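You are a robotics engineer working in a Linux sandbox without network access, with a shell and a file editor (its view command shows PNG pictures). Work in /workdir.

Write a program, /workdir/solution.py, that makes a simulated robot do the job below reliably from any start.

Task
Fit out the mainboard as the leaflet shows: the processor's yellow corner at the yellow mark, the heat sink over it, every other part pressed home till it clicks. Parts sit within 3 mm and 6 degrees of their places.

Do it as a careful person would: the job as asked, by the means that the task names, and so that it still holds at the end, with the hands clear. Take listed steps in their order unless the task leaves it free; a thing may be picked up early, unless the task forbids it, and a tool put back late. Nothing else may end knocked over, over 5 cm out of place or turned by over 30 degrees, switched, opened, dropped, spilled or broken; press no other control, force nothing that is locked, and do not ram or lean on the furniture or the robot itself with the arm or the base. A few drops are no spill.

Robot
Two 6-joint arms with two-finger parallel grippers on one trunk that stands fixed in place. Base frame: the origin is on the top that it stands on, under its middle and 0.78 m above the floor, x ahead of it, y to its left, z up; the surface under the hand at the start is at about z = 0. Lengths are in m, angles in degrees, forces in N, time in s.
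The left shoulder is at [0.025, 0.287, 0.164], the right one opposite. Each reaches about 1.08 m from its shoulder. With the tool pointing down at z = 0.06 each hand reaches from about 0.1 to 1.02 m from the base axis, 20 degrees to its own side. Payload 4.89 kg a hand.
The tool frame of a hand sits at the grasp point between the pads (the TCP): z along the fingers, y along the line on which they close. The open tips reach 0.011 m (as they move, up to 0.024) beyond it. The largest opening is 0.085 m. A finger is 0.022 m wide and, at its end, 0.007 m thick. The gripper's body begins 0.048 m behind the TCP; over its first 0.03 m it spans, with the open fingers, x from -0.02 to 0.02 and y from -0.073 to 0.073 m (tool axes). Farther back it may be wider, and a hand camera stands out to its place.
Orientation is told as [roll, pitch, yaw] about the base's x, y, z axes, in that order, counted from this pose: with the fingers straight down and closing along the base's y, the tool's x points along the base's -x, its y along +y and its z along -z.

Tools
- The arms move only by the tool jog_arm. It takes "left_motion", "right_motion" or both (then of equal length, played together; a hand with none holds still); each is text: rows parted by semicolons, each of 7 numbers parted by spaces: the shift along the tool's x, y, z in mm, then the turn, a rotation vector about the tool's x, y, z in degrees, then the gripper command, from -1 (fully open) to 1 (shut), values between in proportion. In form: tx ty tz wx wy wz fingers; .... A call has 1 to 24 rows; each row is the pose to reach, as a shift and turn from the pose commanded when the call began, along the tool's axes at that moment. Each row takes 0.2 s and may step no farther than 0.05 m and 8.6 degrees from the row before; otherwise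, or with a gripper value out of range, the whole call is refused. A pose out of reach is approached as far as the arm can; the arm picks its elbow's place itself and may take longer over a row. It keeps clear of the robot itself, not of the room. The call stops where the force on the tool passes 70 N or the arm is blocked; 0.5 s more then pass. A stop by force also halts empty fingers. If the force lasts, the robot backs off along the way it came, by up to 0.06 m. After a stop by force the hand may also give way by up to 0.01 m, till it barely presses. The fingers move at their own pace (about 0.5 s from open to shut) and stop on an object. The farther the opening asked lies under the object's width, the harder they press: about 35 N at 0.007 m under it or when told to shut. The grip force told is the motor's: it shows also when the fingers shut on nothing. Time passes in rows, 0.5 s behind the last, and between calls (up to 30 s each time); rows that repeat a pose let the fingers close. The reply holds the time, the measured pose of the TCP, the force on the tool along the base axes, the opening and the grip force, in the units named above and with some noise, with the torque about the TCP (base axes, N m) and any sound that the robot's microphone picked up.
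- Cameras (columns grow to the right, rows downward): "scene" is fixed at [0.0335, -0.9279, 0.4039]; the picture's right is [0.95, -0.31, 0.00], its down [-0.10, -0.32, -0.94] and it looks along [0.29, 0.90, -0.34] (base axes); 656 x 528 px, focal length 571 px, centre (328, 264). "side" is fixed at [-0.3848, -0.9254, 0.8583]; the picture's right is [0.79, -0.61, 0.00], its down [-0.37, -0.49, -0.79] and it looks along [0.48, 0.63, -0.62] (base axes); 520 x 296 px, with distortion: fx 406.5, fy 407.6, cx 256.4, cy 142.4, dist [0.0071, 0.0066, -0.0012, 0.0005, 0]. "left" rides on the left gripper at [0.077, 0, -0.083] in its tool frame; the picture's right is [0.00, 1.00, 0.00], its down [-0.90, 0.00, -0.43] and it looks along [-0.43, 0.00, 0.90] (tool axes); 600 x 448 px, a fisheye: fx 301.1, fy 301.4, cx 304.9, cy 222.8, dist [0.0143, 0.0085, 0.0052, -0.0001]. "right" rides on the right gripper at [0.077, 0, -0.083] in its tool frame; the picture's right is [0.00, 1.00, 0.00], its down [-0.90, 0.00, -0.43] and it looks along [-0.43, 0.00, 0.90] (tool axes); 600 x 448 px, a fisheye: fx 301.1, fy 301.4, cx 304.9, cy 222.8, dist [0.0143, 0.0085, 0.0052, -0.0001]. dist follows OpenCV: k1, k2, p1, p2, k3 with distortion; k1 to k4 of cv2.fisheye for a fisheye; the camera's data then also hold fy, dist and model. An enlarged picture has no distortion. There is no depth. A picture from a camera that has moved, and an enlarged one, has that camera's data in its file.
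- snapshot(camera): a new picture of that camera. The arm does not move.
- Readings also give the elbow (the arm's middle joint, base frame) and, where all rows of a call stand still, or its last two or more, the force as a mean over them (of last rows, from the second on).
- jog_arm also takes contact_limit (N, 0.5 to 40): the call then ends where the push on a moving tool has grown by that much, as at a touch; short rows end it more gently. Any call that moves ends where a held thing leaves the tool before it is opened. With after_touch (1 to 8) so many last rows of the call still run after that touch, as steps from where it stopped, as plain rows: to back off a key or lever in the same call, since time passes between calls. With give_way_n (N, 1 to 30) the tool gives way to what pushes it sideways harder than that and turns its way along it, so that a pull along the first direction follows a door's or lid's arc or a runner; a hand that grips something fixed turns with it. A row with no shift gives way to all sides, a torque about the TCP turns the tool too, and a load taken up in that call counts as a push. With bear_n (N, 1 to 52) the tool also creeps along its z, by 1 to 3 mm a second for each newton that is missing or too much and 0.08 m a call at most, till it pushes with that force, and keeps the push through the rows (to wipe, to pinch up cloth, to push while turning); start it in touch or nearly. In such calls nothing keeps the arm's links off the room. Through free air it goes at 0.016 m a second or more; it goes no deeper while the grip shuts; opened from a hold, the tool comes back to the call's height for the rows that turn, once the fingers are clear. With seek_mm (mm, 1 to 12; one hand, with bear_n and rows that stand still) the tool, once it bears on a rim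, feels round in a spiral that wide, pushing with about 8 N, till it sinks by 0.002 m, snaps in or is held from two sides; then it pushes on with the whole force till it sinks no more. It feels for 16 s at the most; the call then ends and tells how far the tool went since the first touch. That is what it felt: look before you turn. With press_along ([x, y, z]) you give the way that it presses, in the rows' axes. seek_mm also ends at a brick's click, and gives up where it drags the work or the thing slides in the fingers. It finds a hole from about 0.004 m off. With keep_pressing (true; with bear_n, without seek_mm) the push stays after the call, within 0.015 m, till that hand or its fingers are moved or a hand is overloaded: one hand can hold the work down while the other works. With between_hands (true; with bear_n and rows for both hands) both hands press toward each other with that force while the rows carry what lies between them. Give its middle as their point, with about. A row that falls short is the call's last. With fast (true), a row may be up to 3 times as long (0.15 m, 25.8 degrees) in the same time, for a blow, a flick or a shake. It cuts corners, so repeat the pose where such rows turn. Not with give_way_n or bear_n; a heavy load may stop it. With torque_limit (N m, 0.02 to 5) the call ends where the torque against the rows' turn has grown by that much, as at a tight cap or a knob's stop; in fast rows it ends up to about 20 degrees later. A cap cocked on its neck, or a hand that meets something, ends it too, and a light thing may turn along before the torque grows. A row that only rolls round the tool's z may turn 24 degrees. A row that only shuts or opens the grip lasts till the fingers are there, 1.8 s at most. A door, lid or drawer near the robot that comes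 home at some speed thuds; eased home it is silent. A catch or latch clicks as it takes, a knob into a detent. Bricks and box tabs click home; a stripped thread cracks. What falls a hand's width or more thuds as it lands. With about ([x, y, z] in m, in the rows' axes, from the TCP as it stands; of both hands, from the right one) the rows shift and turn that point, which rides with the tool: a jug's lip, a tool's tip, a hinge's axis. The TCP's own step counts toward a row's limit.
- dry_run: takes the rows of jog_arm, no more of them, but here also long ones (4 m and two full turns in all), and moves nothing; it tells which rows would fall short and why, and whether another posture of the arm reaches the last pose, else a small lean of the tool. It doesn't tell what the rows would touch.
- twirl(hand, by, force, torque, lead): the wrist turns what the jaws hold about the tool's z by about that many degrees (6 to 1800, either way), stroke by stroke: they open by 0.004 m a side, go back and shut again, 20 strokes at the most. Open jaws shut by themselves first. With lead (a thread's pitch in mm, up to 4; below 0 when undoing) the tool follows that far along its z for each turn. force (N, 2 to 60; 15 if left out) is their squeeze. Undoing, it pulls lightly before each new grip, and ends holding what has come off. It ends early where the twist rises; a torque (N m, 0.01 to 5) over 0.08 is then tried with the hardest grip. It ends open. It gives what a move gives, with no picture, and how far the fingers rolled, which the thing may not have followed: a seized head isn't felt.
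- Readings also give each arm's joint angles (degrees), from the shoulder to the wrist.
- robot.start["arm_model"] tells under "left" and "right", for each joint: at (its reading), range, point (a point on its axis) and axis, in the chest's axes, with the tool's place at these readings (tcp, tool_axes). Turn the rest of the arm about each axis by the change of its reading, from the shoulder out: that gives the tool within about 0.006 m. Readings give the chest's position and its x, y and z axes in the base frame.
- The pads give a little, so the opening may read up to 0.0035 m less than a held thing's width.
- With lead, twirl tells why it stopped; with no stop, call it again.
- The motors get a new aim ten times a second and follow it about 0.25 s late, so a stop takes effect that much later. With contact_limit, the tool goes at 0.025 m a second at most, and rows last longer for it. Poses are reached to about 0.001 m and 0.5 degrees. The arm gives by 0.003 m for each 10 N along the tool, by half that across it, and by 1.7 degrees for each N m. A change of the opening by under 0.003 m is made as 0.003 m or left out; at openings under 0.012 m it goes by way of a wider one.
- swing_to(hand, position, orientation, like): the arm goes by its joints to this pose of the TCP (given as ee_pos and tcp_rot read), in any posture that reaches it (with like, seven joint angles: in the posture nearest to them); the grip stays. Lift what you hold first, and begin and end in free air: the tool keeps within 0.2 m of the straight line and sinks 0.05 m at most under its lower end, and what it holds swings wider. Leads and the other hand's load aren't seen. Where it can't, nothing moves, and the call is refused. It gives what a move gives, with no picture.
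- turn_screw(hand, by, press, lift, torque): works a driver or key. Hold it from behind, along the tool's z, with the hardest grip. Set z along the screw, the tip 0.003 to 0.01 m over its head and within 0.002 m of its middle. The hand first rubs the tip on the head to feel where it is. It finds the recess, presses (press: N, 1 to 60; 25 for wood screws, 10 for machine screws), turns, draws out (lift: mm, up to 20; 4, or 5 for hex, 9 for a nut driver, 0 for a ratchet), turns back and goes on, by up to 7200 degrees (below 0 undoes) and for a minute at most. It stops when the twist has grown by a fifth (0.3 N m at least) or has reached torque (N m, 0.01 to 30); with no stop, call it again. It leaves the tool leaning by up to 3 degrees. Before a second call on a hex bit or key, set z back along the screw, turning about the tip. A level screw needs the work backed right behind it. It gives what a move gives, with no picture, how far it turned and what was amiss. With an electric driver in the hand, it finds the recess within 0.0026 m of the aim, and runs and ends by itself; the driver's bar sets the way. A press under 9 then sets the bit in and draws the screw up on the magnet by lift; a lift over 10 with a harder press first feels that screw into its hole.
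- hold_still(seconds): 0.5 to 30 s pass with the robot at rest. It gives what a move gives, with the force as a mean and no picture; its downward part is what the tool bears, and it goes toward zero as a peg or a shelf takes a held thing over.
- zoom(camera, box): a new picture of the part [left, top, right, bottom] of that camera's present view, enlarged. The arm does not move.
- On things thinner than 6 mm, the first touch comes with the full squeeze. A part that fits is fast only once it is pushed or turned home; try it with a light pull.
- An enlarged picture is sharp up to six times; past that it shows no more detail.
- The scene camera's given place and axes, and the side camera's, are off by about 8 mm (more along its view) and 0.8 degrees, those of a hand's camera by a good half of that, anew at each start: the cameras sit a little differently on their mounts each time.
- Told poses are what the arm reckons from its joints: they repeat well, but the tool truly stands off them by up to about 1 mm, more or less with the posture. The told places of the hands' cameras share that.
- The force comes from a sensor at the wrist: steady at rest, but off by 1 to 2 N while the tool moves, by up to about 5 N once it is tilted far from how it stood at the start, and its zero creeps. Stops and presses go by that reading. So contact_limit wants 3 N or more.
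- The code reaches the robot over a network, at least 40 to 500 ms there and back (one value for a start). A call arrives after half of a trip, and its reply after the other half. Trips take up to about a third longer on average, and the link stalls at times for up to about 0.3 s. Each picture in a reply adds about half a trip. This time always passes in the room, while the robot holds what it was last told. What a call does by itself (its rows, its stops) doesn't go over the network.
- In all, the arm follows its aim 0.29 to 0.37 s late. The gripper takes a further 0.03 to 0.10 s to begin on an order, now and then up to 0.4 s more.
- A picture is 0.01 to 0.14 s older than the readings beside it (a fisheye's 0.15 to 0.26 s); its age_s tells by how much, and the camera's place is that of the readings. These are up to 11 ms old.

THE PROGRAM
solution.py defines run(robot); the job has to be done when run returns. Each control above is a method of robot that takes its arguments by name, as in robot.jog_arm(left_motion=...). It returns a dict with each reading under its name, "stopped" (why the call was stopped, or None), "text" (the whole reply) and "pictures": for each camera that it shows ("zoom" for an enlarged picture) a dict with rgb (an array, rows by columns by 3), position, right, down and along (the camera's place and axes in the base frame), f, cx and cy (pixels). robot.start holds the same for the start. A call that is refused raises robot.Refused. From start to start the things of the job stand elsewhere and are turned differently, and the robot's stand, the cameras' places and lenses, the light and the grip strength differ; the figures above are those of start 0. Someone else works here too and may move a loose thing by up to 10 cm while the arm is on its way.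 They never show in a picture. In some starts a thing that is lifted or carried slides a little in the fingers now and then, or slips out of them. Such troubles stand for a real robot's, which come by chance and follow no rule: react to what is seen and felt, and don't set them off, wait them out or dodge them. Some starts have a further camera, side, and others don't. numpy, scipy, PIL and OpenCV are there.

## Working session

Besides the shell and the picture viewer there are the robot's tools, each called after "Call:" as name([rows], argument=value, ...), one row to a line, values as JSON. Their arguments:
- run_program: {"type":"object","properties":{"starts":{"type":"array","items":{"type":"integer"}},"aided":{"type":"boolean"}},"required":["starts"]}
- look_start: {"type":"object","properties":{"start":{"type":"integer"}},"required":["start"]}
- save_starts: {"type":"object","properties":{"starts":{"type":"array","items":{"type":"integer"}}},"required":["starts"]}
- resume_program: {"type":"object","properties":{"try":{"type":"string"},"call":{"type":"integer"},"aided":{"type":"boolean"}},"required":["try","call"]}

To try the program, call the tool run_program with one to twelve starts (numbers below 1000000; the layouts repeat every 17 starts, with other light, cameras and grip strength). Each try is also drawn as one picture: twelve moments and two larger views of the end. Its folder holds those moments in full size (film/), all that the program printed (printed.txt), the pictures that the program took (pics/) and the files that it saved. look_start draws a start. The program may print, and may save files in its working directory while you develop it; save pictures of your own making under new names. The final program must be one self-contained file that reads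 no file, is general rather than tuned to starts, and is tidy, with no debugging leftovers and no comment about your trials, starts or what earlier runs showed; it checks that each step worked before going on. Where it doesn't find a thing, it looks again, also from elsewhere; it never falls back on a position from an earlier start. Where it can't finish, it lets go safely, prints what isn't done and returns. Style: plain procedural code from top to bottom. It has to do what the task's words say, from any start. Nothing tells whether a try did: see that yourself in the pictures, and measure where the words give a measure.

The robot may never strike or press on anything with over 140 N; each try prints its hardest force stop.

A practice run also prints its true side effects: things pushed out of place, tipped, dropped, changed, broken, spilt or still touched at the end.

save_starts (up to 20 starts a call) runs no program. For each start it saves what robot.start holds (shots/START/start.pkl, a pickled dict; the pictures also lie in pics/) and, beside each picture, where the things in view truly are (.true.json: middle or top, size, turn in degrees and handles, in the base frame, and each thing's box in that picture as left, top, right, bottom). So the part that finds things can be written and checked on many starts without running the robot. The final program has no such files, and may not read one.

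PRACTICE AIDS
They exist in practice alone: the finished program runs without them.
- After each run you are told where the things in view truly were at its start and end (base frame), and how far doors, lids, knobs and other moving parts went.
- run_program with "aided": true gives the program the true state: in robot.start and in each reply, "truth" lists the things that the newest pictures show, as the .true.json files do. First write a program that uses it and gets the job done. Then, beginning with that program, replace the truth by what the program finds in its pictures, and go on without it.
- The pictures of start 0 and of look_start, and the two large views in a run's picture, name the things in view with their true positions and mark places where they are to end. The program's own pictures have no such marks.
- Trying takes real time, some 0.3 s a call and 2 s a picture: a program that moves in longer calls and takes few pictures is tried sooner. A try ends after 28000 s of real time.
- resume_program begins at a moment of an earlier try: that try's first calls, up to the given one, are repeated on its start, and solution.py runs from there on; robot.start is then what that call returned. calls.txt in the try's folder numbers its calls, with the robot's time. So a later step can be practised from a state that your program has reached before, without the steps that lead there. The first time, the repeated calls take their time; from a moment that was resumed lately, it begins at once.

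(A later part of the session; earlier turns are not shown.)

```bash
cd /workdir && cat src/a_geom.py src/b_fit.py
```

```text
"""Fits out the mainboard as its leaflet shows.

Lengths are in mm, angles in degrees, poses are 4 x 4 matrices in the base frame.
"""
from functools import cache

import cv2
import numpy as np
from scipy.optimize import least_squares
from scipy.spatial import ConvexHull, cKDTree
from scipy.spatial.transform import Rotation

# ---------------------------------------------------------------- poses

EX, EY, EZ = np.eye(3)


def unit(v):
    v = np.asarray(v, float)
    return v / (np.linalg.norm(v, axis=-1, keepdims=True) + 1e-12)


def shift(x=0.0, y=0.0, z=0.0):
    pose = np.eye(4)
    pose[:3, 3] = x, y, z
    return pose


def turn(axis, degrees):
    pose = np.eye(4)
    pose[:3, :3] = Rotation.from_rotvec(unit(axis) * degrees, degrees=True).as_matrix()
    return pose


def frame(origin, x_axis, z_axis):
    """The pose with this z axis, and its x axis as near to the given one as can be."""
    z = unit(z_axis)
    x = unit(x_axis - z * (z @ x_axis))
    pose = shift(*origin)
    pose[:3, :3] = np.column_stack([x, np.cross(z, x), z])
    return pose


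def inverse(pose):
    back = np.eye(4)
    back[:3, :3] = pose[:3, :3].T
    back[:3, 3] = -pose[:3, :3].T @ pose[:3, 3]
    return back


def apply(pose, points):
    return np.asarray(points, float) @ pose[:3, :3].T + pose[:3, 3]


def from_step(step):
    """The pose for a shift (mm) and a rotation vector (degrees)."""
    pose = shift(*step[:3])
    pose[:3, :3] = Rotation.from_rotvec(step[3:], degrees=True).as_matrix()
    return pose


def to_step(pose):
    return np.r_[pose[:3, 3], Rotation.from_matrix(pose[:3, :3]).as_rotvec(degrees=True)]


def angle_between(a, b):
    return np.degrees(np.arccos(np.clip(unit(a) @ unit(b), -1, 1)))


def heading(v):
    return np.degrees(np.arctan2(v[1], v[0]))


def wrapped(degrees, period=360.0):
    return (degrees + period / 2) % period - period / 2


# ---------------------------------------------------------------- shapes made of convex pieces


def box(x0, x1, y0, y1, z0, z1):
    return np.array([[x, y, z] for x in (x0, x1) for y in (y0, y1) for z in (z0, z1)], float)


def block(x, y, length, width, z0, z1):
    return box(x - length / 2, x + length / 2, y - width / 2, y + width / 2, z0, z1)


def cone(r0, r1, z0, z1, x=0.0, y=0.0, sides=24):
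    a = np.arange(sides) * 2 * np.pi / sides
    return np.vstack([np.c_[x + r * np.cos(a), y + r * np.sin(a), np.full(sides, z)] for r, z in ((r0, z0), (r1, z1))])


def prism(outline, z0, z1):
    return np.array([[x, y, z] for x, y in outline for z in (z0, z1)], float)


def make_shape(pieces, spacing=1.0):
    """Lists each convex piece's planes, and points along its edges with the normals of the two faces there."""
    corners = np.vstack(pieces)
    planes, rows, first = [], [], 0
    for number, piece in enumerate(pieces):
        hull = ConvexHull(piece)
        planes.append(np.unique(hull.equations.round(5), axis=0))
        for a, neighbours in enumerate(hull.neighbors):
            for k, b in enumerate(neighbours):
                n1, n2 = hull.equations[a, :3], hull.equations[b, :3]
                if b > a and n1 @ n2 < 0.9999:
                    i, j = np.delete(hull.simplices[a], k)
                    count = max(1, round(np.linalg.norm(piece[i] - piece[j]) / spacing))
                    rows += [[first + i, first + j, (n + 0.5) / count, number, *n1, *n2] for n in range(count)]
        first += len(piece)
    rows = np.array(rows)
    ends, share = rows[:, :2].astype(int), rows[:, 2:3]
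    start, stop = corners[ends[:, 0]], corners[ends[:, 1]]
    return dict(pieces=pieces, corners=corners, planes=planes, ends=ends, share=share, piece=rows[:, 3].astype(int),
                points=start + share * (stop - start), along=unit(stop - start), n1=rows[:, 4:7], n2=rows[:, 7:10])


def entry_depth(planes, origins, rays):
    """How far along each ray it enters a convex piece; infinite where it misses."""
    slope = rays @ planes[:, :3].T
    height = origins @ planes[:, :3].T + planes[:, 3]
    t = -height / np.where(np.abs(slope) < 1e-9, 1e-9, slope)
    enter = np.where(slope < 0, t, -np.inf).max(axis=1)
    leave = np.where(slope > -1e-9, t, np.inf).min(axis=1)
    return np.where((enter < leave) & (leave > 0), enter, np.inf)


def hidden(shape, pose, points, eye):
    """Which of these points the shape hides from the eye."""
    back = inverse(pose)
    points, eye = apply(back, points), apply(back, eye)
    blocked = np.zeros(len(points), bool)
    for planes in shape["planes"]:
        blocked |= entry_depth(planes, points, eye - points) < 1
    return blocked


# ---------------------------------------------------------------- pictures and fitting shapes to them


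def project(view, points):
    q = apply(inverse(view["pose"]), points)
    flat = q[..., :2] / np.maximum(q[..., 2:], 1e-6)
    if "dist" in view:
        r = np.hypot(q[..., 0], q[..., 1])[..., None] + 1e-9
        theta = np.arctan2(r, q[..., 2:])
        flat = q[..., :2] / r * theta * np.polyval([*view["dist"][::-1], 1], theta ** 2)
    return flat * view["f"] + view["centre"]


def rays(view, pixels):
    """Directions, in the base frame, of the rays through these pixels of an enlarged picture."""
    flat = (np.asarray(pixels, float) - view["centre"]) / view["f"]
    return unit(np.concatenate([flat, np.ones(flat.shape[:-1] + (1,))], axis=-1)) @ view["pose"][:3, :3].T


def on_level(view, pixels, z):
    eye, ray = view["pose"][:3, 3], rays(view, pixels)
    return eye + ray * (z - eye[2]) / ray[..., 2:]


def in_picture(view, pixels, margin=3):
    rows, columns = view["rgb"].shape[:2]
    return (pixels >= margin).all(axis=-1) & (pixels[..., 0] < columns - margin) & (pixels[..., 1] < rows - margin)


def sample(image, pixels):
    grid = pixels.reshape(pixels.shape[0], -1, 2).astype(np.float32)
    values = cv2.remap(image, grid, None, cv2.INTER_LINEAR, borderMode=cv2.BORDER_REPLICATE)
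    return values.reshape(pixels.shape[:-1] + image.shape[2:])


def edge_image(view):
    """The picture on a scale on which edges between dark faces count too."""
    if "edges" not in view:
        view["edges"] = np.sqrt(cv2.GaussianBlur(view["rgb"].astype(np.float32), (0, 0), 0.9) + 8)
    return view["edges"]


def visible_edges(shape, pose, view):
    """Numbers of the shape's edge points that this picture shows."""
    eye = view["pose"][:3, 3]
    to_eye = unit(apply(inverse(pose), eye) - shape["points"])
    facing1, facing2 = (np.sum(shape[n] * to_eye, axis=1) for n in ("n1", "n2"))
    crease = (np.sum(shape["n1"] * shape["n2"], axis=1) < 0.8) & (facing1 > 0) & (facing2 > 0) & ("outline" not in view)
    chosen = np.flatnonzero((crease | (facing1 * facing2 < 0)) & (np.abs(np.sum(shape["along"] * to_eye, axis=1)) < 0.97))
    chosen = chosen[in_picture(view, project(view, apply(pose, shape["points"][chosen])))]
    lifted = apply(pose, shape["points"][chosen] + 0.06 * unit(shape["n1"] + shape["n2"])[chosen])
    return chosen[~(hidden(shape, pose, lifted, eye) | behind(view["covers"], lifted, eye))]


def edges_on(shape, pose, view):
    """The edges that this picture shows on a shape, lettering and all, as a shape in the same frame."""
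    image, back = edge_image(view), inverse(pose)
    pixels = np.argwhere(cv2.Canny((15 * image).astype(np.uint8), 14, 24, L2gradient=True))[::3]
    slope = np.sum((cv2.Sobel(image, -1, 1, 0) + 1j * cv2.Sobel(image, -1, 0, 1))[*pixels.T] ** 2, axis=1)
    along = np.c_[-np.sin(np.angle(slope) / 2), np.cos(np.angle(slope) / 2)]
    eye, (ways, beside) = apply(back, view["pose"][:3, 3]), (rays(view, pixels[:, ::-1] + s * along) @ pose[:3, :3] for s in (0, 1))
    depth = np.min([entry_depth(planes - [0, 0, 0, 0.7], eye, ways) for planes in shape["planes"]], axis=0)
    chosen = np.flatnonzero(depth < np.inf)
    points = eye + ways[chosen] * depth[chosen, None]
    shown = ~behind(grown(view["covers"], 1), apply(pose, points), view["pose"][:3, 3])
    chosen = chosen[shown]
    return dict(points=points[shown], along=unit(beside - ways)[chosen], n1=-ways[chosen], n2=ways[chosen], planes=[])


def match_edges(shape, pose, view, chosen, reach):
    """Looks across each edge point, as far as reach, for the picture's edge.

    Gives the normal of the plane through the eye and the edge found, and how clear that edge is (0 to 1).
    """
    points = apply(pose, shape["points"][chosen])
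    at = project(view, points)
    along = unit(project(view, points + 0.1 * shape["along"][chosen] @ pose[:3, :3].T) - at)
    across = np.c_[-along[:, 1], along[:, 0]]
    span = max(2.5, reach * view["f"] / np.median(np.linalg.norm(points - view["pose"][:3, 3], axis=1)))
    offsets = np.arange(-np.ceil(span) - 2, np.ceil(span) + 3)
    line = at[:, None] + offsets[:, None] * across[:, None]
    profile = sum(sample(edge_image(view), line + s * along[:, None]) for s in (-2, 0, 2)) / 3
    slope = np.linalg.norm(profile[:, 2:] - profile[:, :-2], axis=2) / 2
    before, middle, after = slope[:, :-2], slope[:, 1:-1], slope[:, 2:]
    clear = np.where((middle >= before) & (middle > after), middle ** 2 / (middle ** 2 + 0.2 ** 2), 0)
    best = np.argmax(clear * np.exp(-(offsets[2:-2] / span) ** 2), axis=1)
    before, middle, after, clear = (a[np.arange(len(best)), best] for a in (before, middle, after, clear))
    fraction = np.clip(np.nan_to_num((before - after) / (2 * (before - 2 * middle + after) - 1e-9)), -0.5, 0.5)
    found = at + (offsets[2:-2][best] + fraction)[:, None] * across
    return unit(np.cross(rays(view, found), rays(view, found + along))), clear


def fit_edges(shape, pose, views, slack, reaches=(2.0, 1.2, 0.7, 0.5), axes=None):
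    """Moves the shape till its edges lie on the pictures' edges.

    slack tells how far it may well be off: three shifts and three turns about the given axes (else its own).
    Gives the pose, and the share of its edges that the pictures bear out; those of a rare direction count for more.
    """
    axes = pose if axes is None else axes
    moved, score = np.zeros(6), 0.0
    stiffness = np.diag(1 / np.maximum(np.array(slack, float), 1e-3) ** 2)
    for reach in reaches:
        seen = []
        for view in views:
            chosen = visible_edges(shape, pose, view)
            if len(chosen) > 3:
                seen.append((chosen, *match_edges(shape, pose, view, chosen, reach),
                             np.tile(view["pose"][:3, 3], (len(chosen), 1))))
        if not seen:
            return pose, 0.0
        chosen, normals, clear, eyes = (np.concatenate(column) for column in zip(*seen))
        way = np.abs(shape["along"][chosen]).argmax(axis=1)
        say = 1 / (np.bincount(way)[way] + 0.15 * len(way))
        say = clear * say / say.sum()
        for _ in range(5):
            points = apply(pose, shape["points"][chosen])
            miss = np.sum(normals * (points - eyes), axis=1)
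            weight = say / (1 + (miss / (0.4 * reach)) ** 2) ** 2 * 300 * len(seen)
            local = normals @ axes[:3, :3]
            slopes = np.c_[local, np.radians(np.cross(apply(inverse(axes), points), local))]
            step = -np.linalg.solve(slopes.T @ (slopes * weight[:, None]) + stiffness,
                                    slopes.T @ (weight * miss) + stiffness @ moved)
            pose = axes @ from_step(step) @ inverse(axes) @ pose
            moved += step
        score = say @ np.exp(-(miss / (0.7 * reach)) ** 2)
    return pose, score
```

```bash
cd /workdir && cat src/c_arm.py src/d_things.py
```

```text
# ---------------------------------------------------------------- solids, to keep things clear of each other
# A solid is a box, rounded out by a radius, in one row: middle, three axes, half sizes, radius.


def solid(x0, x1, y0, y1, z0, z1, radius=0.0):
    low, high = np.array([x0, y0, z0], float), np.array([x1, y1, z1], float)
    return np.r_[(low + high) / 2, np.eye(3).ravel(), np.abs(high - low) / 2, radius]


def post(x, y, length, width, top, foot=0.0):
    return solid(x - length / 2, x + length / 2, y - width / 2, y + width / 2, foot, top)


def rod(a, b, radius):
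    axes = frame(a, np.array([0.6, 0.7, 0.4]), b - a)[:3, :3].T
    return np.r_[(a + b) / 2, axes.ravel(), 0, 0, np.linalg.norm(b - a) / 2, radius]


def carried(pose, solids):
    solids = np.array(solids, float).reshape(-1, 16)
    solids[:, :3] = apply(pose, solids[:, :3])
    solids[:, 3:12] = (solids[:, 3:12].reshape(-1, 3, 3) @ pose[:3, :3].T).reshape(-1, 9)
    return solids


def grown(solids, by):
    return solids + by * np.eye(16)[15]


def extents(solids):
    """How far each solid reaches from its middle along x, y and z."""
    return np.einsum("nij,ni->nj", np.abs(solids[:, 3:12].reshape(-1, 3, 3)), solids[:, 12:15]) + solids[:, 15:]


def gap(first, second, enough=30.0):
    """The least distance between two sets of solids (rather too small than too large), up to enough."""
    apart = second[None, :, :3] - first[:, None, :3]
    i, j = np.nonzero((np.abs(apart) - extents(first)[:, None] - extents(second)[None] < enough).all(axis=2))
    if len(i) == 0:
        return enough
    a, b, apart = first[i], second[j], apart[i, j]
    axes_a, axes_b = a[:, 3:12].reshape(-1, 3, 3), b[:, 3:12].reshape(-1, 3, 3)
    own = np.concatenate([axes_a, axes_b], axis=1)
    lines = np.concatenate([own, np.cross(axes_a[:, :, None], axes_b[:, None]).reshape(-1, 9, 3), apart[:, None],
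                            apart[:, None] - own * (own @ apart[:, :, None])], axis=1)
    lines = unit(lines + 1e-7)
    widths = np.abs(lines @ own.transpose(0, 2, 1)) @ np.c_[a[:, 12:15], b[:, 12:15]][:, :, None]
    spaces = (np.abs(lines @ apart[:, :, None]) - widths)[:, :, 0].max(axis=1) - a[:, 15] - b[:, 15]
    return min(enough, spaces.min())


def behind(solids, points, eye):
    """Which of these points the solids hide from the eye."""
    if len(solids) == 0 or len(points) == 0:
        return np.zeros(len(points), bool)
    sight = rod(eye, points.mean(axis=0), np.linalg.norm(points - points.mean(axis=0), axis=1).max())
    nearest = np.clip((solids[:, :3] - sight[:3]) @ sight[9:12], -sight[14], sight[14])[:, None] * sight[9:12] + sight[:3]
    solids = solids[np.linalg.norm(solids[:, :3] - nearest, axis=1) < np.linalg.norm(solids[:, 12:], axis=1) * 1.5 + sight[15]]
    axes, half = solids[:, 3:12].reshape(-1, 3, 3), np.maximum(solids[:, 12:15] + 0.85 * solids[:, 15:] - 0.4, 0)
    origin = np.einsum("nij,nj->ni", axes, eye - solids[:, :3])
    way = ((points - eye) @ axes.reshape(-1, 3).T).reshape(len(points), -1, 3) + 1e-9
    middle, spread = -origin / way, half / np.abs(way)
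    enter, leave = (middle - spread).max(axis=2), (middle + spread).min(axis=2)
    return ((enter < leave) & (enter > 0) & (enter < 1)).any(axis=1)


# ---------------------------------------------------------------- the arms

HANDS = ("right", "left")
OTHER = dict(left="right", right="left")
MIRROR = dict(right=np.eye(4), left=np.diag([1.0, -1, 1, 1]))
SHOULDER = np.array([60.0, -420, 164])  # of the right arm; the left one is its mirror image
UPPER_ARM, FOREARM, WRIST_OFFSET, WRIST, TOOL_LENGTH = 426.2, 392.0, 134.0, 100.0, 242.1
JOINT_RANGE = np.array([[-165, 165], [-90, 107], [12, 158], [-60, 265], [22, 158], [-173, 173]])
DOWN = turn(EY, 180)
WIDEST = 85.0


def joints_for(hand, tool):
    """The joint angles for this pose of the tool, or None where it is out of reach."""
    tool = MIRROR[hand] @ tool
    x, z = tool[:3, 0], tool[:3, 2]
    wrist = tool[:3, 3] - TOOL_LENGTH * z - SHOULDER
    radius = np.hypot(wrist[0], wrist[1])
    if radius < WRIST_OFFSET + 25:
        return None
    q1 = np.arctan2(wrist[1], wrist[0]) - np.arcsin(WRIST_OFFSET / radius)
    out, side = np.array([np.cos(q1), np.sin(q1), 0]), np.array([-np.sin(q1), np.cos(q1), 0])
    back = unit(np.cross(side, z))
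    ahead, up = (wrist + WRIST * back) @ out, (wrist + WRIST * back)[2]
    bend = (ahead ** 2 + up ** 2 - UPPER_ARM ** 2 - FOREARM ** 2) / (2 * UPPER_ARM * FOREARM)
    if abs(bend) > 1:
        return None
    q3 = np.arccos(bend)
    q2 = np.arctan2(ahead, up) - np.arctan2(FOREARM * np.sin(q3), UPPER_ARM + FOREARM * bend)
    q = np.degrees([q1, q2, q3, q2 + q3 + np.arctan2(-back[2], -back @ out), np.arccos(np.clip(side @ z, -1, 1)),
                    np.arctan2(np.cross(back, x) @ z, back @ x)])
    q[0] = wrapped(q[0])
    return q if (q > JOINT_RANGE[:, 0]).all() and (q < JOINT_RANGE[:, 1]).all() else None


def arm_at(hand, q):
    """The tool's pose at these joint angles, and the links as solids, from the shoulder outward."""
    q1, q2, q3, q4, q5, q6 = np.radians(q)
    out, side = np.array([np.cos(q1), np.sin(q1), 0]), np.array([-np.sin(q1), np.cos(q1), 0])
    elbow = SHOULDER + UPPER_ARM * (np.sin(q2) * out + np.cos(q2) * EZ)
    joint = elbow + FOREARM * (np.sin(q2 + q3) * out + np.cos(q2 + q3) * EZ)
    back = -np.cos(q4 - q2 - q3) * out - np.sin(q4 - q2 - q3) * EZ
    wrist = joint + WRIST_OFFSET * side - WRIST * back
    z = np.cos(q5) * side + np.sin(q5) * np.cross(back, side)
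    x = np.cos(q6) * back + np.sin(q6) * np.cross(z, back)
    flip = np.diag(MIRROR[hand])[:3]
    links = [(SHOULDER, SHOULDER + 160 * side, 62), (SHOULDER + 138 * side, elbow + 138 * side, 52),
             (elbow, elbow + 160 * side, 62), (elbow, joint, 45),
             (joint - 15 * side, joint + WRIST_OFFSET * side, 44), (wrist + 125 * back, wrist, 44),
             (wrist - 25 * z, wrist + 70 * z, 44)]
    return (frame(flip * (wrist + TOOL_LENGTH * z), flip * x, flip * z),
            np.array([rod(flip * a, flip * b, radius) for a, b, radius in links]))


def tip_ahead(opening):
    """How far the finger tips reach beyond the TCP."""
    return np.sqrt(57.15 ** 2 - (opening / 2 - 6) ** 2) - 33.15


@cache
def finger_solids(narrow, wide):
    """The room that the fingers take, in the tool's frame, while they go from one opening to the other."""
    inner, outer, tip, root = narrow / 2, wide / 2, tip_ahead(narrow), tip_ahead(wide) - 37
    solids = []
    for side in (-1, 1):
        solids += [solid(-half, half, side * inner, side * (outer + thick), back, front) for half, thick, back, front in
                   ((11, 6.5, root, tip), (7.3, 13, root, tip - 5), (17, 31, root - 20, tip - 37))]
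        joint, knuckle = np.array([0, side * (outer + 24), root - 10]), np.array([0, side * (52 + wide / 7), -64 - wide / 4])
        solids += [*carried(frame(joint, EX, knuckle - joint), solid(-17, 17, -10, 10, 0, np.linalg.norm(knuckle - joint) + 9))]
    return np.array(solids)


HAND_BODY = np.array([solid(-21, 21, -46, 46, -92, -48), solid(-30, 30, -34, 34, -135, -85, 10),
                      solid(-56, -35, -25, 25, -120, -82), solid(38, 92, -20, 20, -122, -84, 4)])
FOOT = np.array([rod(SHOULDER * [1, s, 0], SHOULDER * [1, s, z], radius)
                 for s in (-1, 1) for z, radius in ((0.05, 78), (1.1, 63))])

OWN_ROOM = 10.0  # how far the robot keeps from itself, at the least

# ---------------------------------------------------------------- talking to the robot

now = dict(clicks=0)  # the robot, its newest reply, the hand at work, and how many clicks have been heard
commanded = {}  # by hand: the pose last commanded, and how many readings bear it out
opening_asked = dict(left=WIDEST, right=WIDEST)
held = dict(left=None, right=None)  # a thing's name, and its pose in the tool's frame
grip_width, grip_edges = {}, {}  # by hand: the opening on the thing held, and the edges that it showed then
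riders = {}  # by name: the pose in the tool's frame of a thing that is stuck to the one held


def tool_of(hand):
    pose = shift(*np.array(now["reply"][hand + "_ee_pos"]) * 1000)
    pose[:3, :3] = Rotation.from_euler("xyz", now["reply"][hand + "_tcp_rot"], degrees=True).as_matrix()
    return pose @ DOWN


def joints_of(hand):
    return np.delete(np.array(now["reply"][hand + "_joint angles"], float), 2)


def opening_of(hand):
    return now["reply"][hand + "_width"] * 1000


def call(control, **arguments):
    """Uses one of the robot's controls, and counts the clicks that it hears. A pop is a click undone."""
    reply = getattr(now["robot"], control)(**arguments)
    sounds = " ".join(text for text in reply["text"].splitlines() if text.startswith("heard"))
    now["clicks"] += sounds.count("snap") - sounds.count("pop")
    return reply


def rows_text(hand, poses):
    """The rows for these poses. Their turns run on past half a circle without a jump."""
    rows, last = [], np.zeros(3)
    for pose in poses:
        step = to_step(inverse(aim_of(hand)) @ pose)
        last = min((step[3:], step[3:] - 360 * unit(step[3:])), key=lambda turned: np.linalg.norm(turned - last))
        rows.append([*step[:3], *last, np.clip(1 - 2 * opening_asked[hand] / WIDEST, -1, 1)])
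    return {hand + "_motion": "; ".join(" ".join(f"{number:.3f}" for number in row) for row in rows)}


def robot_agrees(hand, poses):
    """Asks the robot whether it would follow this path to its end."""
    some = [poses[n] for n in np.unique(np.linspace(0, len(poses) - 1, 24).round().astype(int))]
    try:
        return "fall short" not in call("dry_run", **rows_text(hand, some))["text"]
    except now["robot"].Refused:
        return True


def jog(hand, poses, opening=None, **options):
    """Leads the tool through these poses, a row each. Gives why it was stopped, or None.

    Rows count from the commanded pose. That isn't told, so it is reckoned along and drawn toward the readings.
    After a load on the arm it may be well off; a plain move that misses by a little is then made good.
    """
    if opening is not None:
        opening_asked[hand] = opening
    may_mend = not options
    while poses:
        aim, readings = commanded.get(hand, (tool_of(hand), 1))
        steps = [to_step(inverse(aim) @ pose) for pose in poses[:24]]
        steps = steps[:next((n for n, step in enumerate(steps) if np.linalg.norm(step[3:]) > 160), 24)]
        now["reply"] = call("jog_arm", **rows_text(hand, poses[:len(steps)]), **options)
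        aim, poses = poses[len(steps) - 1], poses[len(steps):]
        miss = to_step(inverse(aim) @ tool_of(hand))
        if now["reply"]["stopped"] or "bear_n" in options or np.abs(miss).max() > 2:
            commanded[hand] = tool_of(hand), 1
        elif np.abs(steps).max() > 1:
            commanded[hand] = between(aim, tool_of(hand), 1 / (readings + 1)), min(readings + 1, 4)
        missed_by = max(np.linalg.norm(miss[:3]), 2 * np.linalg.norm(miss[3:]))
        if now["reply"]["stopped"] or missed_by > (25 if may_mend else 6):
            return now["reply"]["stopped"] or "fell short"
        if missed_by > 6:
            DEBUG("note", "mending", hand, miss)
            poses, may_mend = line(tool_of(hand), aim, 15) + poses, False
    return None


def aim_of(hand):
    return commanded.get(hand, (tool_of(hand), 1))[0]


def between(start, goal, share):
    return start @ from_step(to_step(inverse(start) @ goal) * share)


def line(start, goal, stride=40.0):
    step = to_step(inverse(start) @ goal)
    count = int(max(np.linalg.norm(step[:3]) / stride, np.linalg.norm(step[3:]) / 7)) + 1
    return [between(start, goal, (n + 1) / count) for n in range(count)]


def slide(hand, goal, stride=20.0, **options):
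    return jog(hand, line(aim_of(hand), goal, stride), **options)


def set_fingers(hand, opening):
    return jog(hand, [aim_of(hand)], opening)


# ---------------------------------------------------------------- what the things look like
# A part's frame has its origin in the middle of what it rests on when it is fitted, and z up.
# The board's frame has its origin on the bench under the processor's socket, x toward the regulators' seats.

QUARTERS = [turn(EZ, 90 * n) for n in range(4)]
HALVES = QUARTERS[::2]
CORNERS = [(x, y) for x in (-1, 1) for y in (-1, 1)]


def moved(pose, pieces):
    return [apply(pose, piece) for piece in pieces]


def finned(length, width, height, count):
    return [block(0, 0, length, width, 0, 2.4)] + [block(0, y, length, 1.5, 2.4, height)
                                                   for y in np.linspace(0.75 - width / 2, width / 2 - 0.75, count)]


def plate(x, y, length, width):
    return np.vstack([block(x, y, length, width, 0, 7), block(x, y, length - 2, width - 2, 7, 8)])


def well(x, y, length, width, foot, top, wall, chamfer=1.5):
    """Four walls round a hole, with a chamfer at its mouth."""
    a, b = length / 2, width / 2
    cut = [(0, foot), (0, top), (wall - chamfer, top), (wall, top - chamfer), (wall, foot)]
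    return ([np.array([[x + u, y + s * (b - v), z] for u in (-a, a) for v, z in cut]) for s in (-1, 1)]
            + [np.array([[x + s * (a - v), y + u, z] for u in (wall - b, b - wall) for v, z in cut]) for s in (-1, 1)])


def corner_guides(x, y, length, width, foot, top, leg, wall):
    return [box(x + u * length / 2, x + u * (length / 2 - p), y + v * width / 2, y + v * (width / 2 - q), foot, top)
            for u, v in CORNERS for p, q in ((leg, wall), (wall, leg))]


def bounds(pieces):
    return [solid(*np.c_[piece.min(axis=0), piece.max(axis=0)].ravel()) for piece in pieces]


def kind(pieces, solids=None, **more):
    shape = make_shape(pieces, max(0.8, np.ptp(np.vstack(pieces), axis=0).max() / 90))
    low, high = shape["corners"].min(axis=0), shape["corners"].max(axis=0)
    return dict(shape=shape, solids=np.array(bounds(pieces) if solids is None else solids), middle=(low + high) / 2,
                size=high - low, radius=np.linalg.norm(high - low) / 2, **more)


def card_kind(tab, rear, front, top, cooler):
    """Its gold tab, its plate, its bracket, its cooler and its connector. It lies on bracket and cooler, at a slope."""
    return kind([box(-0.8, 0.8, -tab / 2, tab / 2, 0, 9), box(-0.8, 0.8, rear, front, 9, top),
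                 box(-15, 2.6, front, front + 2, 5.8, top + 12), box(-11, -0.8, -cooler / 2, cooler / 2, 17, top - 4.2),
                 box(-12.6, -0.8, front - 16, front, 19.7, 36)], tab=tab, top=top, front=front, bare=(rear + 10, cooler / 2 + 13),
                slope=np.degrees(4 / (front + cooler / 2)))


MEMORY_ROWS = (-66, -88, 66, 88)
CAPACITORS = [(-57, y) for y in range(-42, 43, 12)] + [(-140, -50), (-140, 10), (-120, 20), (-120, 30)]
CELL_CLIPS = [piece for n in range(4) for piece in
              moved(shift(-129, -26) @ turn(EZ, 45 + 90 * n), [box(10.4, 13.2, -2.5, 2.5, 12, 20)])]
SEAT_GUIDES = (corner_guides(0, 0, 44.2, 44.2, 17, 20, 10, 2.5) + corner_guides(-115, -80, 39, 39, 12, 18, 7, 2)
               + corner_guides(65, -26, 19.1, 47.1, 12, 18, 7, 2) + corner_guides(65, 26, 19.1, 47.1, 12, 18, 7, 2))
BOARD_FITTINGS = ([block(0, 0, 44.2, 44.2, 12, 16.8), block(-115, -80, 31, 30, 12, 14)]
                  + [block(65, y, 11, 38, 12, 14) for y in (-26, 26)]
                  + [block(-78, y, 6, 7, 12, 24) for y in MEMORY_ROWS]
                  + [cone(2.5, 2.5, 12, 32, 0, y, 12) for y in (-40, 40)] + [cone(8.5, 8.5, 12, 17, -129, -26)])
BOARD_WELLS = ([(40 * u, 40 * v, 10, 10, 12, 21.4, 2.65) for u, v in CORNERS] + [(-91, -46, 11.6, 11.6, 12, 19, 3.05)]
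               + [(-5, y, 139.6, 7.7, 12, 21, 2.8) for y in MEMORY_ROWS]
               + [(-95, 47, 8.2, 91, 12, 22, 3), (-135, 72, 8.2, 41, 12, 22, 3)])
HOLDER_WELLS = [(19, -4, 8.2, 91, 8, 16.5, 3), (-19, 10, 8.2, 41, 8, 16.5, 3)]
RACK_WELLS = [(0, y, 139.6, 7.7, 8, 16, 2.8) for y in (-40.5, -13.5, 13.5, 40.5)]
TRAY_WELLS = [(100, y, 11.4, 11.4, 8, 17.2, 3.35) for y in (4, -32, -68, -104)] + [(100, -143.8, 12.1, 12.1, 8, 14.6, 3.27)]


def fixture_kind(pieces, wells, more_solids=()):
    return kind(pieces + [piece for row in wells for piece in well(*row)],
                bounds(pieces) + [post(*row[:4], row[5]) for row in wells] + list(more_solids))


KINDS = {
    "processor": kind([block(0, 0, 37.5, 37.5, 0, 1.2), block(0, 0, 36.4, 29, 1.2, 4.4),
                       prism([(-17.5, 13.5), (-6, 13.5), (-17.5, 2)], 4.4, 4.5)]),
    "regulator heat sink": kind(finned(14, 42, 24, 11), [post(0, 0, 14, 42, 24)]),
    "chipset heat sink": kind(finned(34, 34, 18, 9), [post(0, 0, 34, 34, 18)]),
    "beeper": kind([cone(7, 7, 0, 11.2), cone(7, 6.2, 11.2, 12), cone(4.55, 4.55, 12, 12.05), cone(2.4, 2.4, -4.5, 0),
                    cone(1.6, 2.4, -5.5, -4.5)], [post(0, 0, 14, 14, 12), post(0, 0, 4.8, 4.8, 0, -5.5)]),
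    "coin cell": kind([cone(10, 10, 0, 3.2)]),
    "memory stick": kind([block(0, 0, 133, 1.3, 0, 9), box(-66.5, -46.3, -2.6, 2.6, 9, 35.6), box(-46.3, 66.5, -2.6, 2.6, 9, 35.6)]
                         + [block(12 * n - 35.7, 0, 2.1, 4, 35.6, 35.7) for n in range(8)],
                         [post(0, 0, 133, 1.3, 9), post(0, 0, 133, 5.2, 35.6, 9)]),
    "round heat sink": kind([prism([(u * p, v * q) for u, v in CORNERS for p, q in ((48, 43), (46.5, 46.5), (43, 48))], 0, 3),
                             block(0, 0, 55.8, 55.8, 27, 30), cone(12, 12, 30, 30.1)]
                            + corner_guides(0, 0, 55.8, 55.8, 30, 35, 12, 2.4)
                            + [cone(2.9, 2.9, 3, 3.05, x, y, 12) for x in (-40, 0, 40) for y in (-40, 40)],
                            [post(0, 0, 96, 96, 3), post(0, 0, 55.8, 55.8, 30)]
                            + bounds(corner_guides(0, 0, 55.8, 55.8, 30, 35, 12, 2.4))),
    "push pin": kind([cone(7, 7, 10, 23.2), cone(7, 6.2, 23.2, 24), cone(5.5, 7, 8, 10), cone(5.5, 5.5, 0, 8),
                      cone(2, 2, -7, 0), cone(1.1, 2, -8.5, -7)],
                     [post(0, 0, 14, 14, 24), post(0, 0, 4, 4, 0, -8.5)]),
    "fan": kind([block(0, 0, 50, 50, 0, 15), cone(23, 23, 15, 15.05), cone(9, 9, 15, 15.1)], [post(0, 0, 50, 50, 15)]),
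    "blue card": card_kind(84, -68.3, 78.3, 58, 67.4),
    "yellow card": card_kind(34, -35.8, 53, 54, 24.2),
    "board": fixture_kind([box(-162, 92, -138, 154, 0, 8)] + BOARD_FITTINGS + SEAT_GUIDES + CELL_CLIPS
                          + [block(0, 0, 34, 34, 16.8, 17), cone(4, 4, 17, 17.1, -129, -26, 12),
                             prism([(-34, 34), (-18, 34), (-34, 18)], 12, 12.8)], BOARD_WELLS,
                          [solid(-150, 80, -114, 130, 0, 12), solid(-64, 73, 108, 132, 0, 38),
                           solid(-66, -12, -115, -104, 0, 27), *[post(x, y, 7, 7, 22) for x, y in CAPACITORS],
                           *[post(-5, y, 140, 7, 21) for y in (-99, -77, 77, 99)],
                           *[post(x, y, 26, 26, 17) for x in (-144, 74) for y in (-109, 125)]]),
    "tray": fixture_kind([plate(45.5, -68, 155, 200)], TRAY_WELLS, [post(0, 0, 28, 28, 14.8), post(0, -58, 14, 14, 14.8)]),
    "rack": fixture_kind([plate(0, 0, 156, 112)], RACK_WELLS),
    "holder": fixture_kind([plate(0, 0, 80, 176)], HOLDER_WELLS),
    "leaflet": kind([box(0, 192, -208, 208, 0, 1.5), apply(turn(EY, 26), box(0, 1.5, -208, 208, 0, 315))],
                    [*carried(turn(EY, 25), solid(0, 16, -208, 208, 0, 325)), solid(0, 192, -208, 208, 0, 2),
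                     solid(100, 192, -170, 170, 0, 200)]),
}
ROOM = np.array([solid(-150, 1200, -1500, 1200, -50, 0), solid(-45, 45, -45, 45, 0, 130, 10), solid(-90, -90, 0, 0, 0, 450, 45),
                 solid(800, 1500, -1500, 1200, 0, 700)])
NEXT_STATION = np.array([solid(150, 800, -1500, -585, 0, 130), solid(520, 800, -1500, -640, 0, 300)])  # y from the board
LEAFLET_ZONE = carried(shift(530) @ turn(EY, 24), solid(0, 250, -350, 350, 0, 335))  # kept clear of till it is found

things = {}  # by name: kind and pose
fitted = {}  # by a part's name: its step of the job


def solids_of(name):
    return carried(things[name]["pose"], KINDS[things[name]["kind"]]["solids"])


def middle_of(name):
    return apply(things[name]["pose"], KINDS[things[name]["kind"]]["middle"])


def arm_solids(hand, q, working_end):
    tool, links = arm_at(hand, q)
    return np.vstack([links, carried(tool, HAND_BODY), carried(tool, working_end)])


def in_hand(name):
    return name in riders or any(load and load[0] == name for load in held.values())


def on_bench(but=()):
    """The solids of the arms' feet and of all things that aren't in a hand."""
    return np.vstack([FOOT] + [solids_of(name) for name in things if name not in but and not in_hand(name)])


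def standing_about(but=()):
    """All solids that an arm has to keep clear of, apart from the arms."""
    next_station = carried(shift(y=things["board"]["pose"][1, 3] if "board" in things else 0), NEXT_STATION)
    return np.vstack([ROOM, next_station, grown(FOOT, OWN_ROOM), on_bench(but)] + [LEAFLET_ZONE] * ("leaflet" not in things))
```

```bash
cd /workdir && cat src/e_move.py src/f_look.py
```

```text
# ---------------------------------------------------------------- getting about

LOW_THINGS = np.array([solid(-150, 1200, -1500, 1200, -50, 30)])  # where things may lie that haven't been seen
ASIDE, BEHIND = np.array([-60, -18, 95, 77, 90]), np.array([-162, 5, 65, 70, 90])  # postures of a waiting arm


def arm_room(hand, tool, around):
    """By how much the arm keeps clear of these solids, of itself and of its joints' ends; below 0 where it doesn't."""
    q = joints_for(hand, tool)
    if q is None:
        return -99.0
    links, body = arm_at(hand, q)[1], carried(tool, HAND_BODY)
    outer = np.vstack([body, carried(tool, finger_solids(WIDEST, WIDEST)), links[4:]])
    return min(gap(body, around) - 5, gap(links[2:], around) - 12, gap(body, links[3:5]) - 5,
               gap(outer, np.vstack([links[:2], FOOT])) - OWN_ROOM, 2 * np.abs(q[:, None] - JOINT_RANGE).min() - 8)


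def working_end(hand):
    """The fingers and what they hold, as solids in the tool's frame."""
    fingers = finger_solids(*sorted((opening_of(hand), max(opening_of(hand), opening_asked[hand]))))
    loads = [held[hand], *riders.items()] if held[hand] else []
    return np.vstack([fingers] + [carried(pose, KINDS[things[name]["kind"]]["solids"]) for name, pose in loads])


def sweep(hand, start, goal, straight):
    """Poses from start to goal along which the joints turn evenly: on a straight line, or round the arm's base."""
    first, last = joints_for(hand, start), joints_for(hand, goal)
    if first is None or last is None:
        return None
    base = apply(MIRROR[hand], SHOULDER)
    a, b = start[:3, 3] - base, goal[:3, 3] - base
    poses = []
    for share in np.linspace(0, 1, 61):
        pose = arm_at(hand, first + share * (last - first))[0]
        way = a + share * (b - a)
        if not straight:
            way[:2] = (pose[:3, 3] - base)[:2]
        pose[:3, 3] = base + way
        poses.append(pose)
    return poses


def paced(poses, stride):
    """Rows along this path that start and end gently."""
    steps = [to_step(inverse(a) @ b) for a, b in zip(poses, poses[1:])]
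    run = np.cumsum([0] + [max(np.linalg.norm(s[:3]) / stride, np.linalg.norm(s[3:]) / 7.5) + 1e-9 for s in steps])
    marks = np.linspace(0, run[-1], int(run[-1]) + 2)[1:-1] if run[-1] < 2 else np.linspace(0.5, run[-1] - 0.5, int(run[-1]) + 1)
    places = np.interp(marks, run, np.arange(len(poses)))
    return [between(poses[int(n)], poses[int(n) + 1], n % 1) for n in places] + [poses[-1]]


def path_is_clear(hand, poses, around):
    """The working end may begin and end close to things, but has to keep well clear of them on the way."""
    end = working_end(hand)
    own = np.vstack([around, LOW_THINGS])
    at_ends = [gap(carried(pose, end), own) for pose in (poses[0], poses[-1])]
    least = min(0.0, *(arm_room(hand, pose, around) - 0.5 for pose in (poses[0], poses[-1])))
    joints = [joints_for(hand, pose) for pose in poses]
    if any(q is None for q in joints) or np.abs(np.diff(joints, axis=0)).max() > 25:
        return False
    for pose, q in zip(poses, joints):
        if arm_room(hand, pose, around) < least:
            return False
        need = min(12, *(room - 0.5 + 0.3 * np.linalg.norm((pose - at)[:2, 3])
                         for room, at in zip(at_ends, (poses[0], poses[-1]))))
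        if gap(carried(pose, end), np.vstack([own, arm_at(hand, q)[1][:2]])) < need:
            return False
    return True


def leg(hand, start, goal, around, before=()):
    """Rows that follow those before from one pose up, across and down to another, as low as is safe; else None."""
    for height in (0, 70, 100, 140, 190, 260, 340, 420):
        if height == 0 or height > min(start[2, 3], goal[2, 3]):
            up, over = (shift(z=max(0, height - pose[2, 3])) @ pose for pose in (start, goal))
            for straight in (True, False):
                across = sweep(hand, up, over, straight)
                poses = [start, *line(start, up), *across[1:-1], over, *line(over, goal)] if across else None
                if poses and path_is_clear(hand, [start] + paced(poses, 15), around):
                    rows = [*before, *paced(poses, 30 if held[hand] else 45)]
                    if robot_agrees(hand, rows):
                        return rows
    return None


def route(hand, goal):
    """Rows that lead the tool to the goal, if need be by way of a posture with the arm drawn in."""
    other = arm_solids(OTHER[hand], joints_of(OTHER[hand]), working_end(OTHER[hand]))
    start, around = aim_of(hand), np.vstack([standing_about(), grown(other, OWN_ROOM)])
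    if arm_room(hand, goal, around) < -3:
        return None
    rows, last = leg(hand, start, goal, around), joints_for(hand, goal)
    for swing, wrist in ((10, last[5]), (last[0], last[5]), (-30, joints_of(hand)[5]), (35, 0)):
        if rows is None:
            via = arm_at(hand, [swing, -18, 103, 85, 90, wrist])[0]
            first = leg(hand, start, via, around)
            rows = first and leg(hand, via, goal, around, first)
    return rows


def is_across(hand, pose):
    """Whether this is well on the other arm's side."""
    return (MIRROR[hand] @ pose)[1, 3] > 200


def is_parked(hand, posture):
    return np.abs(joints_of(hand)[:5] - posture).max() < 6


def park(hand, posture):
    """Swings an arm out of the other one's way."""
    if not (held[hand] or is_parked(hand, BEHIND) or is_parked(hand, posture)):
        jog(hand, route(hand, arm_at(hand, [*posture, np.clip(joints_of(hand)[5], -90, 90)])[0]) or [])


def travel(hand, goal, onward=()):
    """Takes the tool through free air to a goal from which it can go on to these poses. Gives why it didn't, or None."""
    if now.get("hand") != hand or is_across(hand, goal):
        park(OTHER[hand], BEHIND if is_across(hand, goal) else ASIDE)
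        now["hand"] = hand
    for _ in range(2):
        rows = route(hand, goal)
        if rows and (not onward or robot_agrees(hand, [*rows, *onward])):
            return jog(hand, rows)
        if is_parked(OTHER[hand], BEHIND):
            break
        park(OTHER[hand], BEHIND)
    return "no way there"


def other_arm(hand):
    """The other arm as solids: as it stands if it holds something, else as far out of this hand's way as it gets."""
    if held[OTHER[hand]]:
        return arm_solids(OTHER[hand], joints_of(OTHER[hand]), finger_solids(*[grip_width[OTHER[hand]]] * 2))
    return arm_at(OTHER[hand], [*BEHIND, 0])[1]


def all_round(hand, but=()):
    """All that this hand has to keep clear of."""
    return np.vstack([standing_about(but), grown(other_arm(hand), OWN_ROOM)])


# ---------------------------------------------------------------- looking with a hand's camera

CAMERA = frame([77, 0, -83], EY, np.array([-0.4292, 0, 0.9033]))  # in the tool's frame, as drawn
mount = dict(left=CAMERA, right=CAMERA)  # how each camera truly sits


def zoom(hand, points):
    """An enlarged picture that takes in these points."""
    lens, tool = now["robot"].start["pictures"][hand], tool_of(hand)
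    wide = dict(pose=tool @ mount[hand], f=np.array([lens["f"], lens["fy"]]),
                centre=np.array([lens["cx"], lens["cy"]]), dist=list(lens["dist"]))
    pixels, size = project(wide, points), np.array(lens["rgb"].shape[1::-1])
    half = np.clip(np.ptp(pixels, axis=0).max() / 2, 30, size.min() / 2)
    middle = np.clip((pixels.min(axis=0) + pixels.max(axis=0)) / 2, half, size - half)
    picture = call("zoom", camera=hand, box=[float(n) for n in (*(middle - half), *(middle + half))])["pictures"]["zoom"]
    return dict(rgb=picture["rgb"], pose=wide["pose"], f=picture["f"], centre=np.array([picture["cx"], picture["cy"]]) - 0.5,
                hand=hand, tool=tool, opening=opening_of(hand), subject=points, covers=[],
                arms=np.vstack([arm_at(side, joints_of(side))[1] for side in HANDS]))


def ball(centre, radius):
    return centre + radius * np.vstack([np.eye(3), -np.eye(3)])


def with_covers(view, name):
    """Notes in the view what may stand in front of this thing."""
    load = held[view["hand"]]
    own = finger_solids(view["opening"], view["opening"])
    if load and load[0] != name:
        own = np.vstack([own, carried(load[1], KINDS[things[load[0]]["kind"]]["solids"])])
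    view["covers"] = np.vstack([on_bench([name]), carried(view["tool"], own), other_arm(view["hand"])])
    return view


def best_fit(shape, starts, views, slack, axes, favour, reaches=(2.0, 1.2, 0.7, 0.5)):
    """The best pose, with its score, of a shape fitted from the first of these poses on and, with less favour, from the rest."""
    fits = [fit_edges(shape, start, views, slack, reaches, axes) for start in starts]
    return fits[np.argmax([score * (favour if number else 1) for number, (_, score) in enumerate(fits)])]


def fit_thing(name, views, slack, axes, starts=(), favour=0.65, **options):
    """Fits a thing to these views, from its known pose on and from these others."""
    return best_fit(KINDS[things[name]["kind"]]["shape"], [things[name]["pose"], *starts],
                    [with_covers(view, name) for view in views], slack, axes, favour, **options)


def round_about(pose, by=2.5):
    return [shift(*apply(quarter, by * EX)) @ pose for quarter in QUARTERS]


def aimed_at(centre, distance, slant, azimuth):
    """The tool's pose when its camera looks at this point from there."""
    side = turn(EZ, azimuth)
    toward = (side @ turn(EY, slant))[:3, 2]
    return frame(centre + distance * toward, -side[:3, 1], -toward) @ inverse(CAMERA)


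def viewpoint(hand, points, distance, name=None, unlike=(), slants=(25, 5, 45)):
    """The nearest pose of the tool from which the camera sees these points, from another side than those given."""
    centre, start = points.mean(axis=0), joints_of(hand)
    around, options = all_round(hand), []
    covers = np.vstack([on_bench([name]), other_arm(hand)])
    for slant in slants:
        for azimuth in range(0, 360, 20):
            tool = aimed_at(centre, distance, slant, azimuth)
            q, toward = joints_for(hand, tool), apply(tool, CAMERA[:3, 3]) - centre
            if q is not None and all(angle_between(toward, other) > 28 for other in unlike):
                options.append((np.abs(q - start).max() + 3 * abs(slant - slants[0]), tool))
    best = (np.inf, None)
    for effort, tool in sorted(options, key=lambda option: option[0]):
        if effort < best[0] and gap(carried(tool, working_end(hand)), around) > 12 and arm_room(hand, tool, around) > 14:
            eye, own = apply(tool, CAMERA[:3, 3]), arm_at(hand, joints_for(hand, tool))[1][:2]
            effort += 300 * behind(np.vstack([covers, own]), points, eye).mean()
            best = min(best, (effort, tool), key=lambda option: option[0])
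    return best[1]


def look_from(hand, tool, subject):
    """A list with an enlarged picture of these points from this pose of the tool; empty if the hand doesn't get there."""
    if not held[hand]:
        opening_asked[hand] = WIDEST
    return [zoom(hand, subject)] if tool is not None and travel(hand, tool) is None else []


def look_round(hand, points, name=None, count=2, nearest=155):
    """Enlarged pictures of these points from several sides."""
    centre = points.mean(axis=0)
    radius = np.linalg.norm(points - centre, axis=1).max()
    views, sides = [], []
    for _ in range(count + 2):
        tools = (viewpoint(hand, points, distance + radius, name, sides) for distance in nearest + np.array([0, 65, 165]))
        tool = next((tool for tool in tools if tool is not None), None)
        if tool is None or len(views) == count:
            break
        sides.append(apply(tool, CAMERA[:3, 3]) - centre)
        views += look_from(hand, tool, ball(centre, 1.15 * radius + 10))
    return views


def outline_of(name):
    """The corners of the box round a thing, drawn in a little."""
    form = KINDS[things[name]["kind"]]
    return apply(things[name]["pose"], form["middle"] + 0.45 * form["size"] * box(-1, 1, -1, 1, -1, 1))
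```

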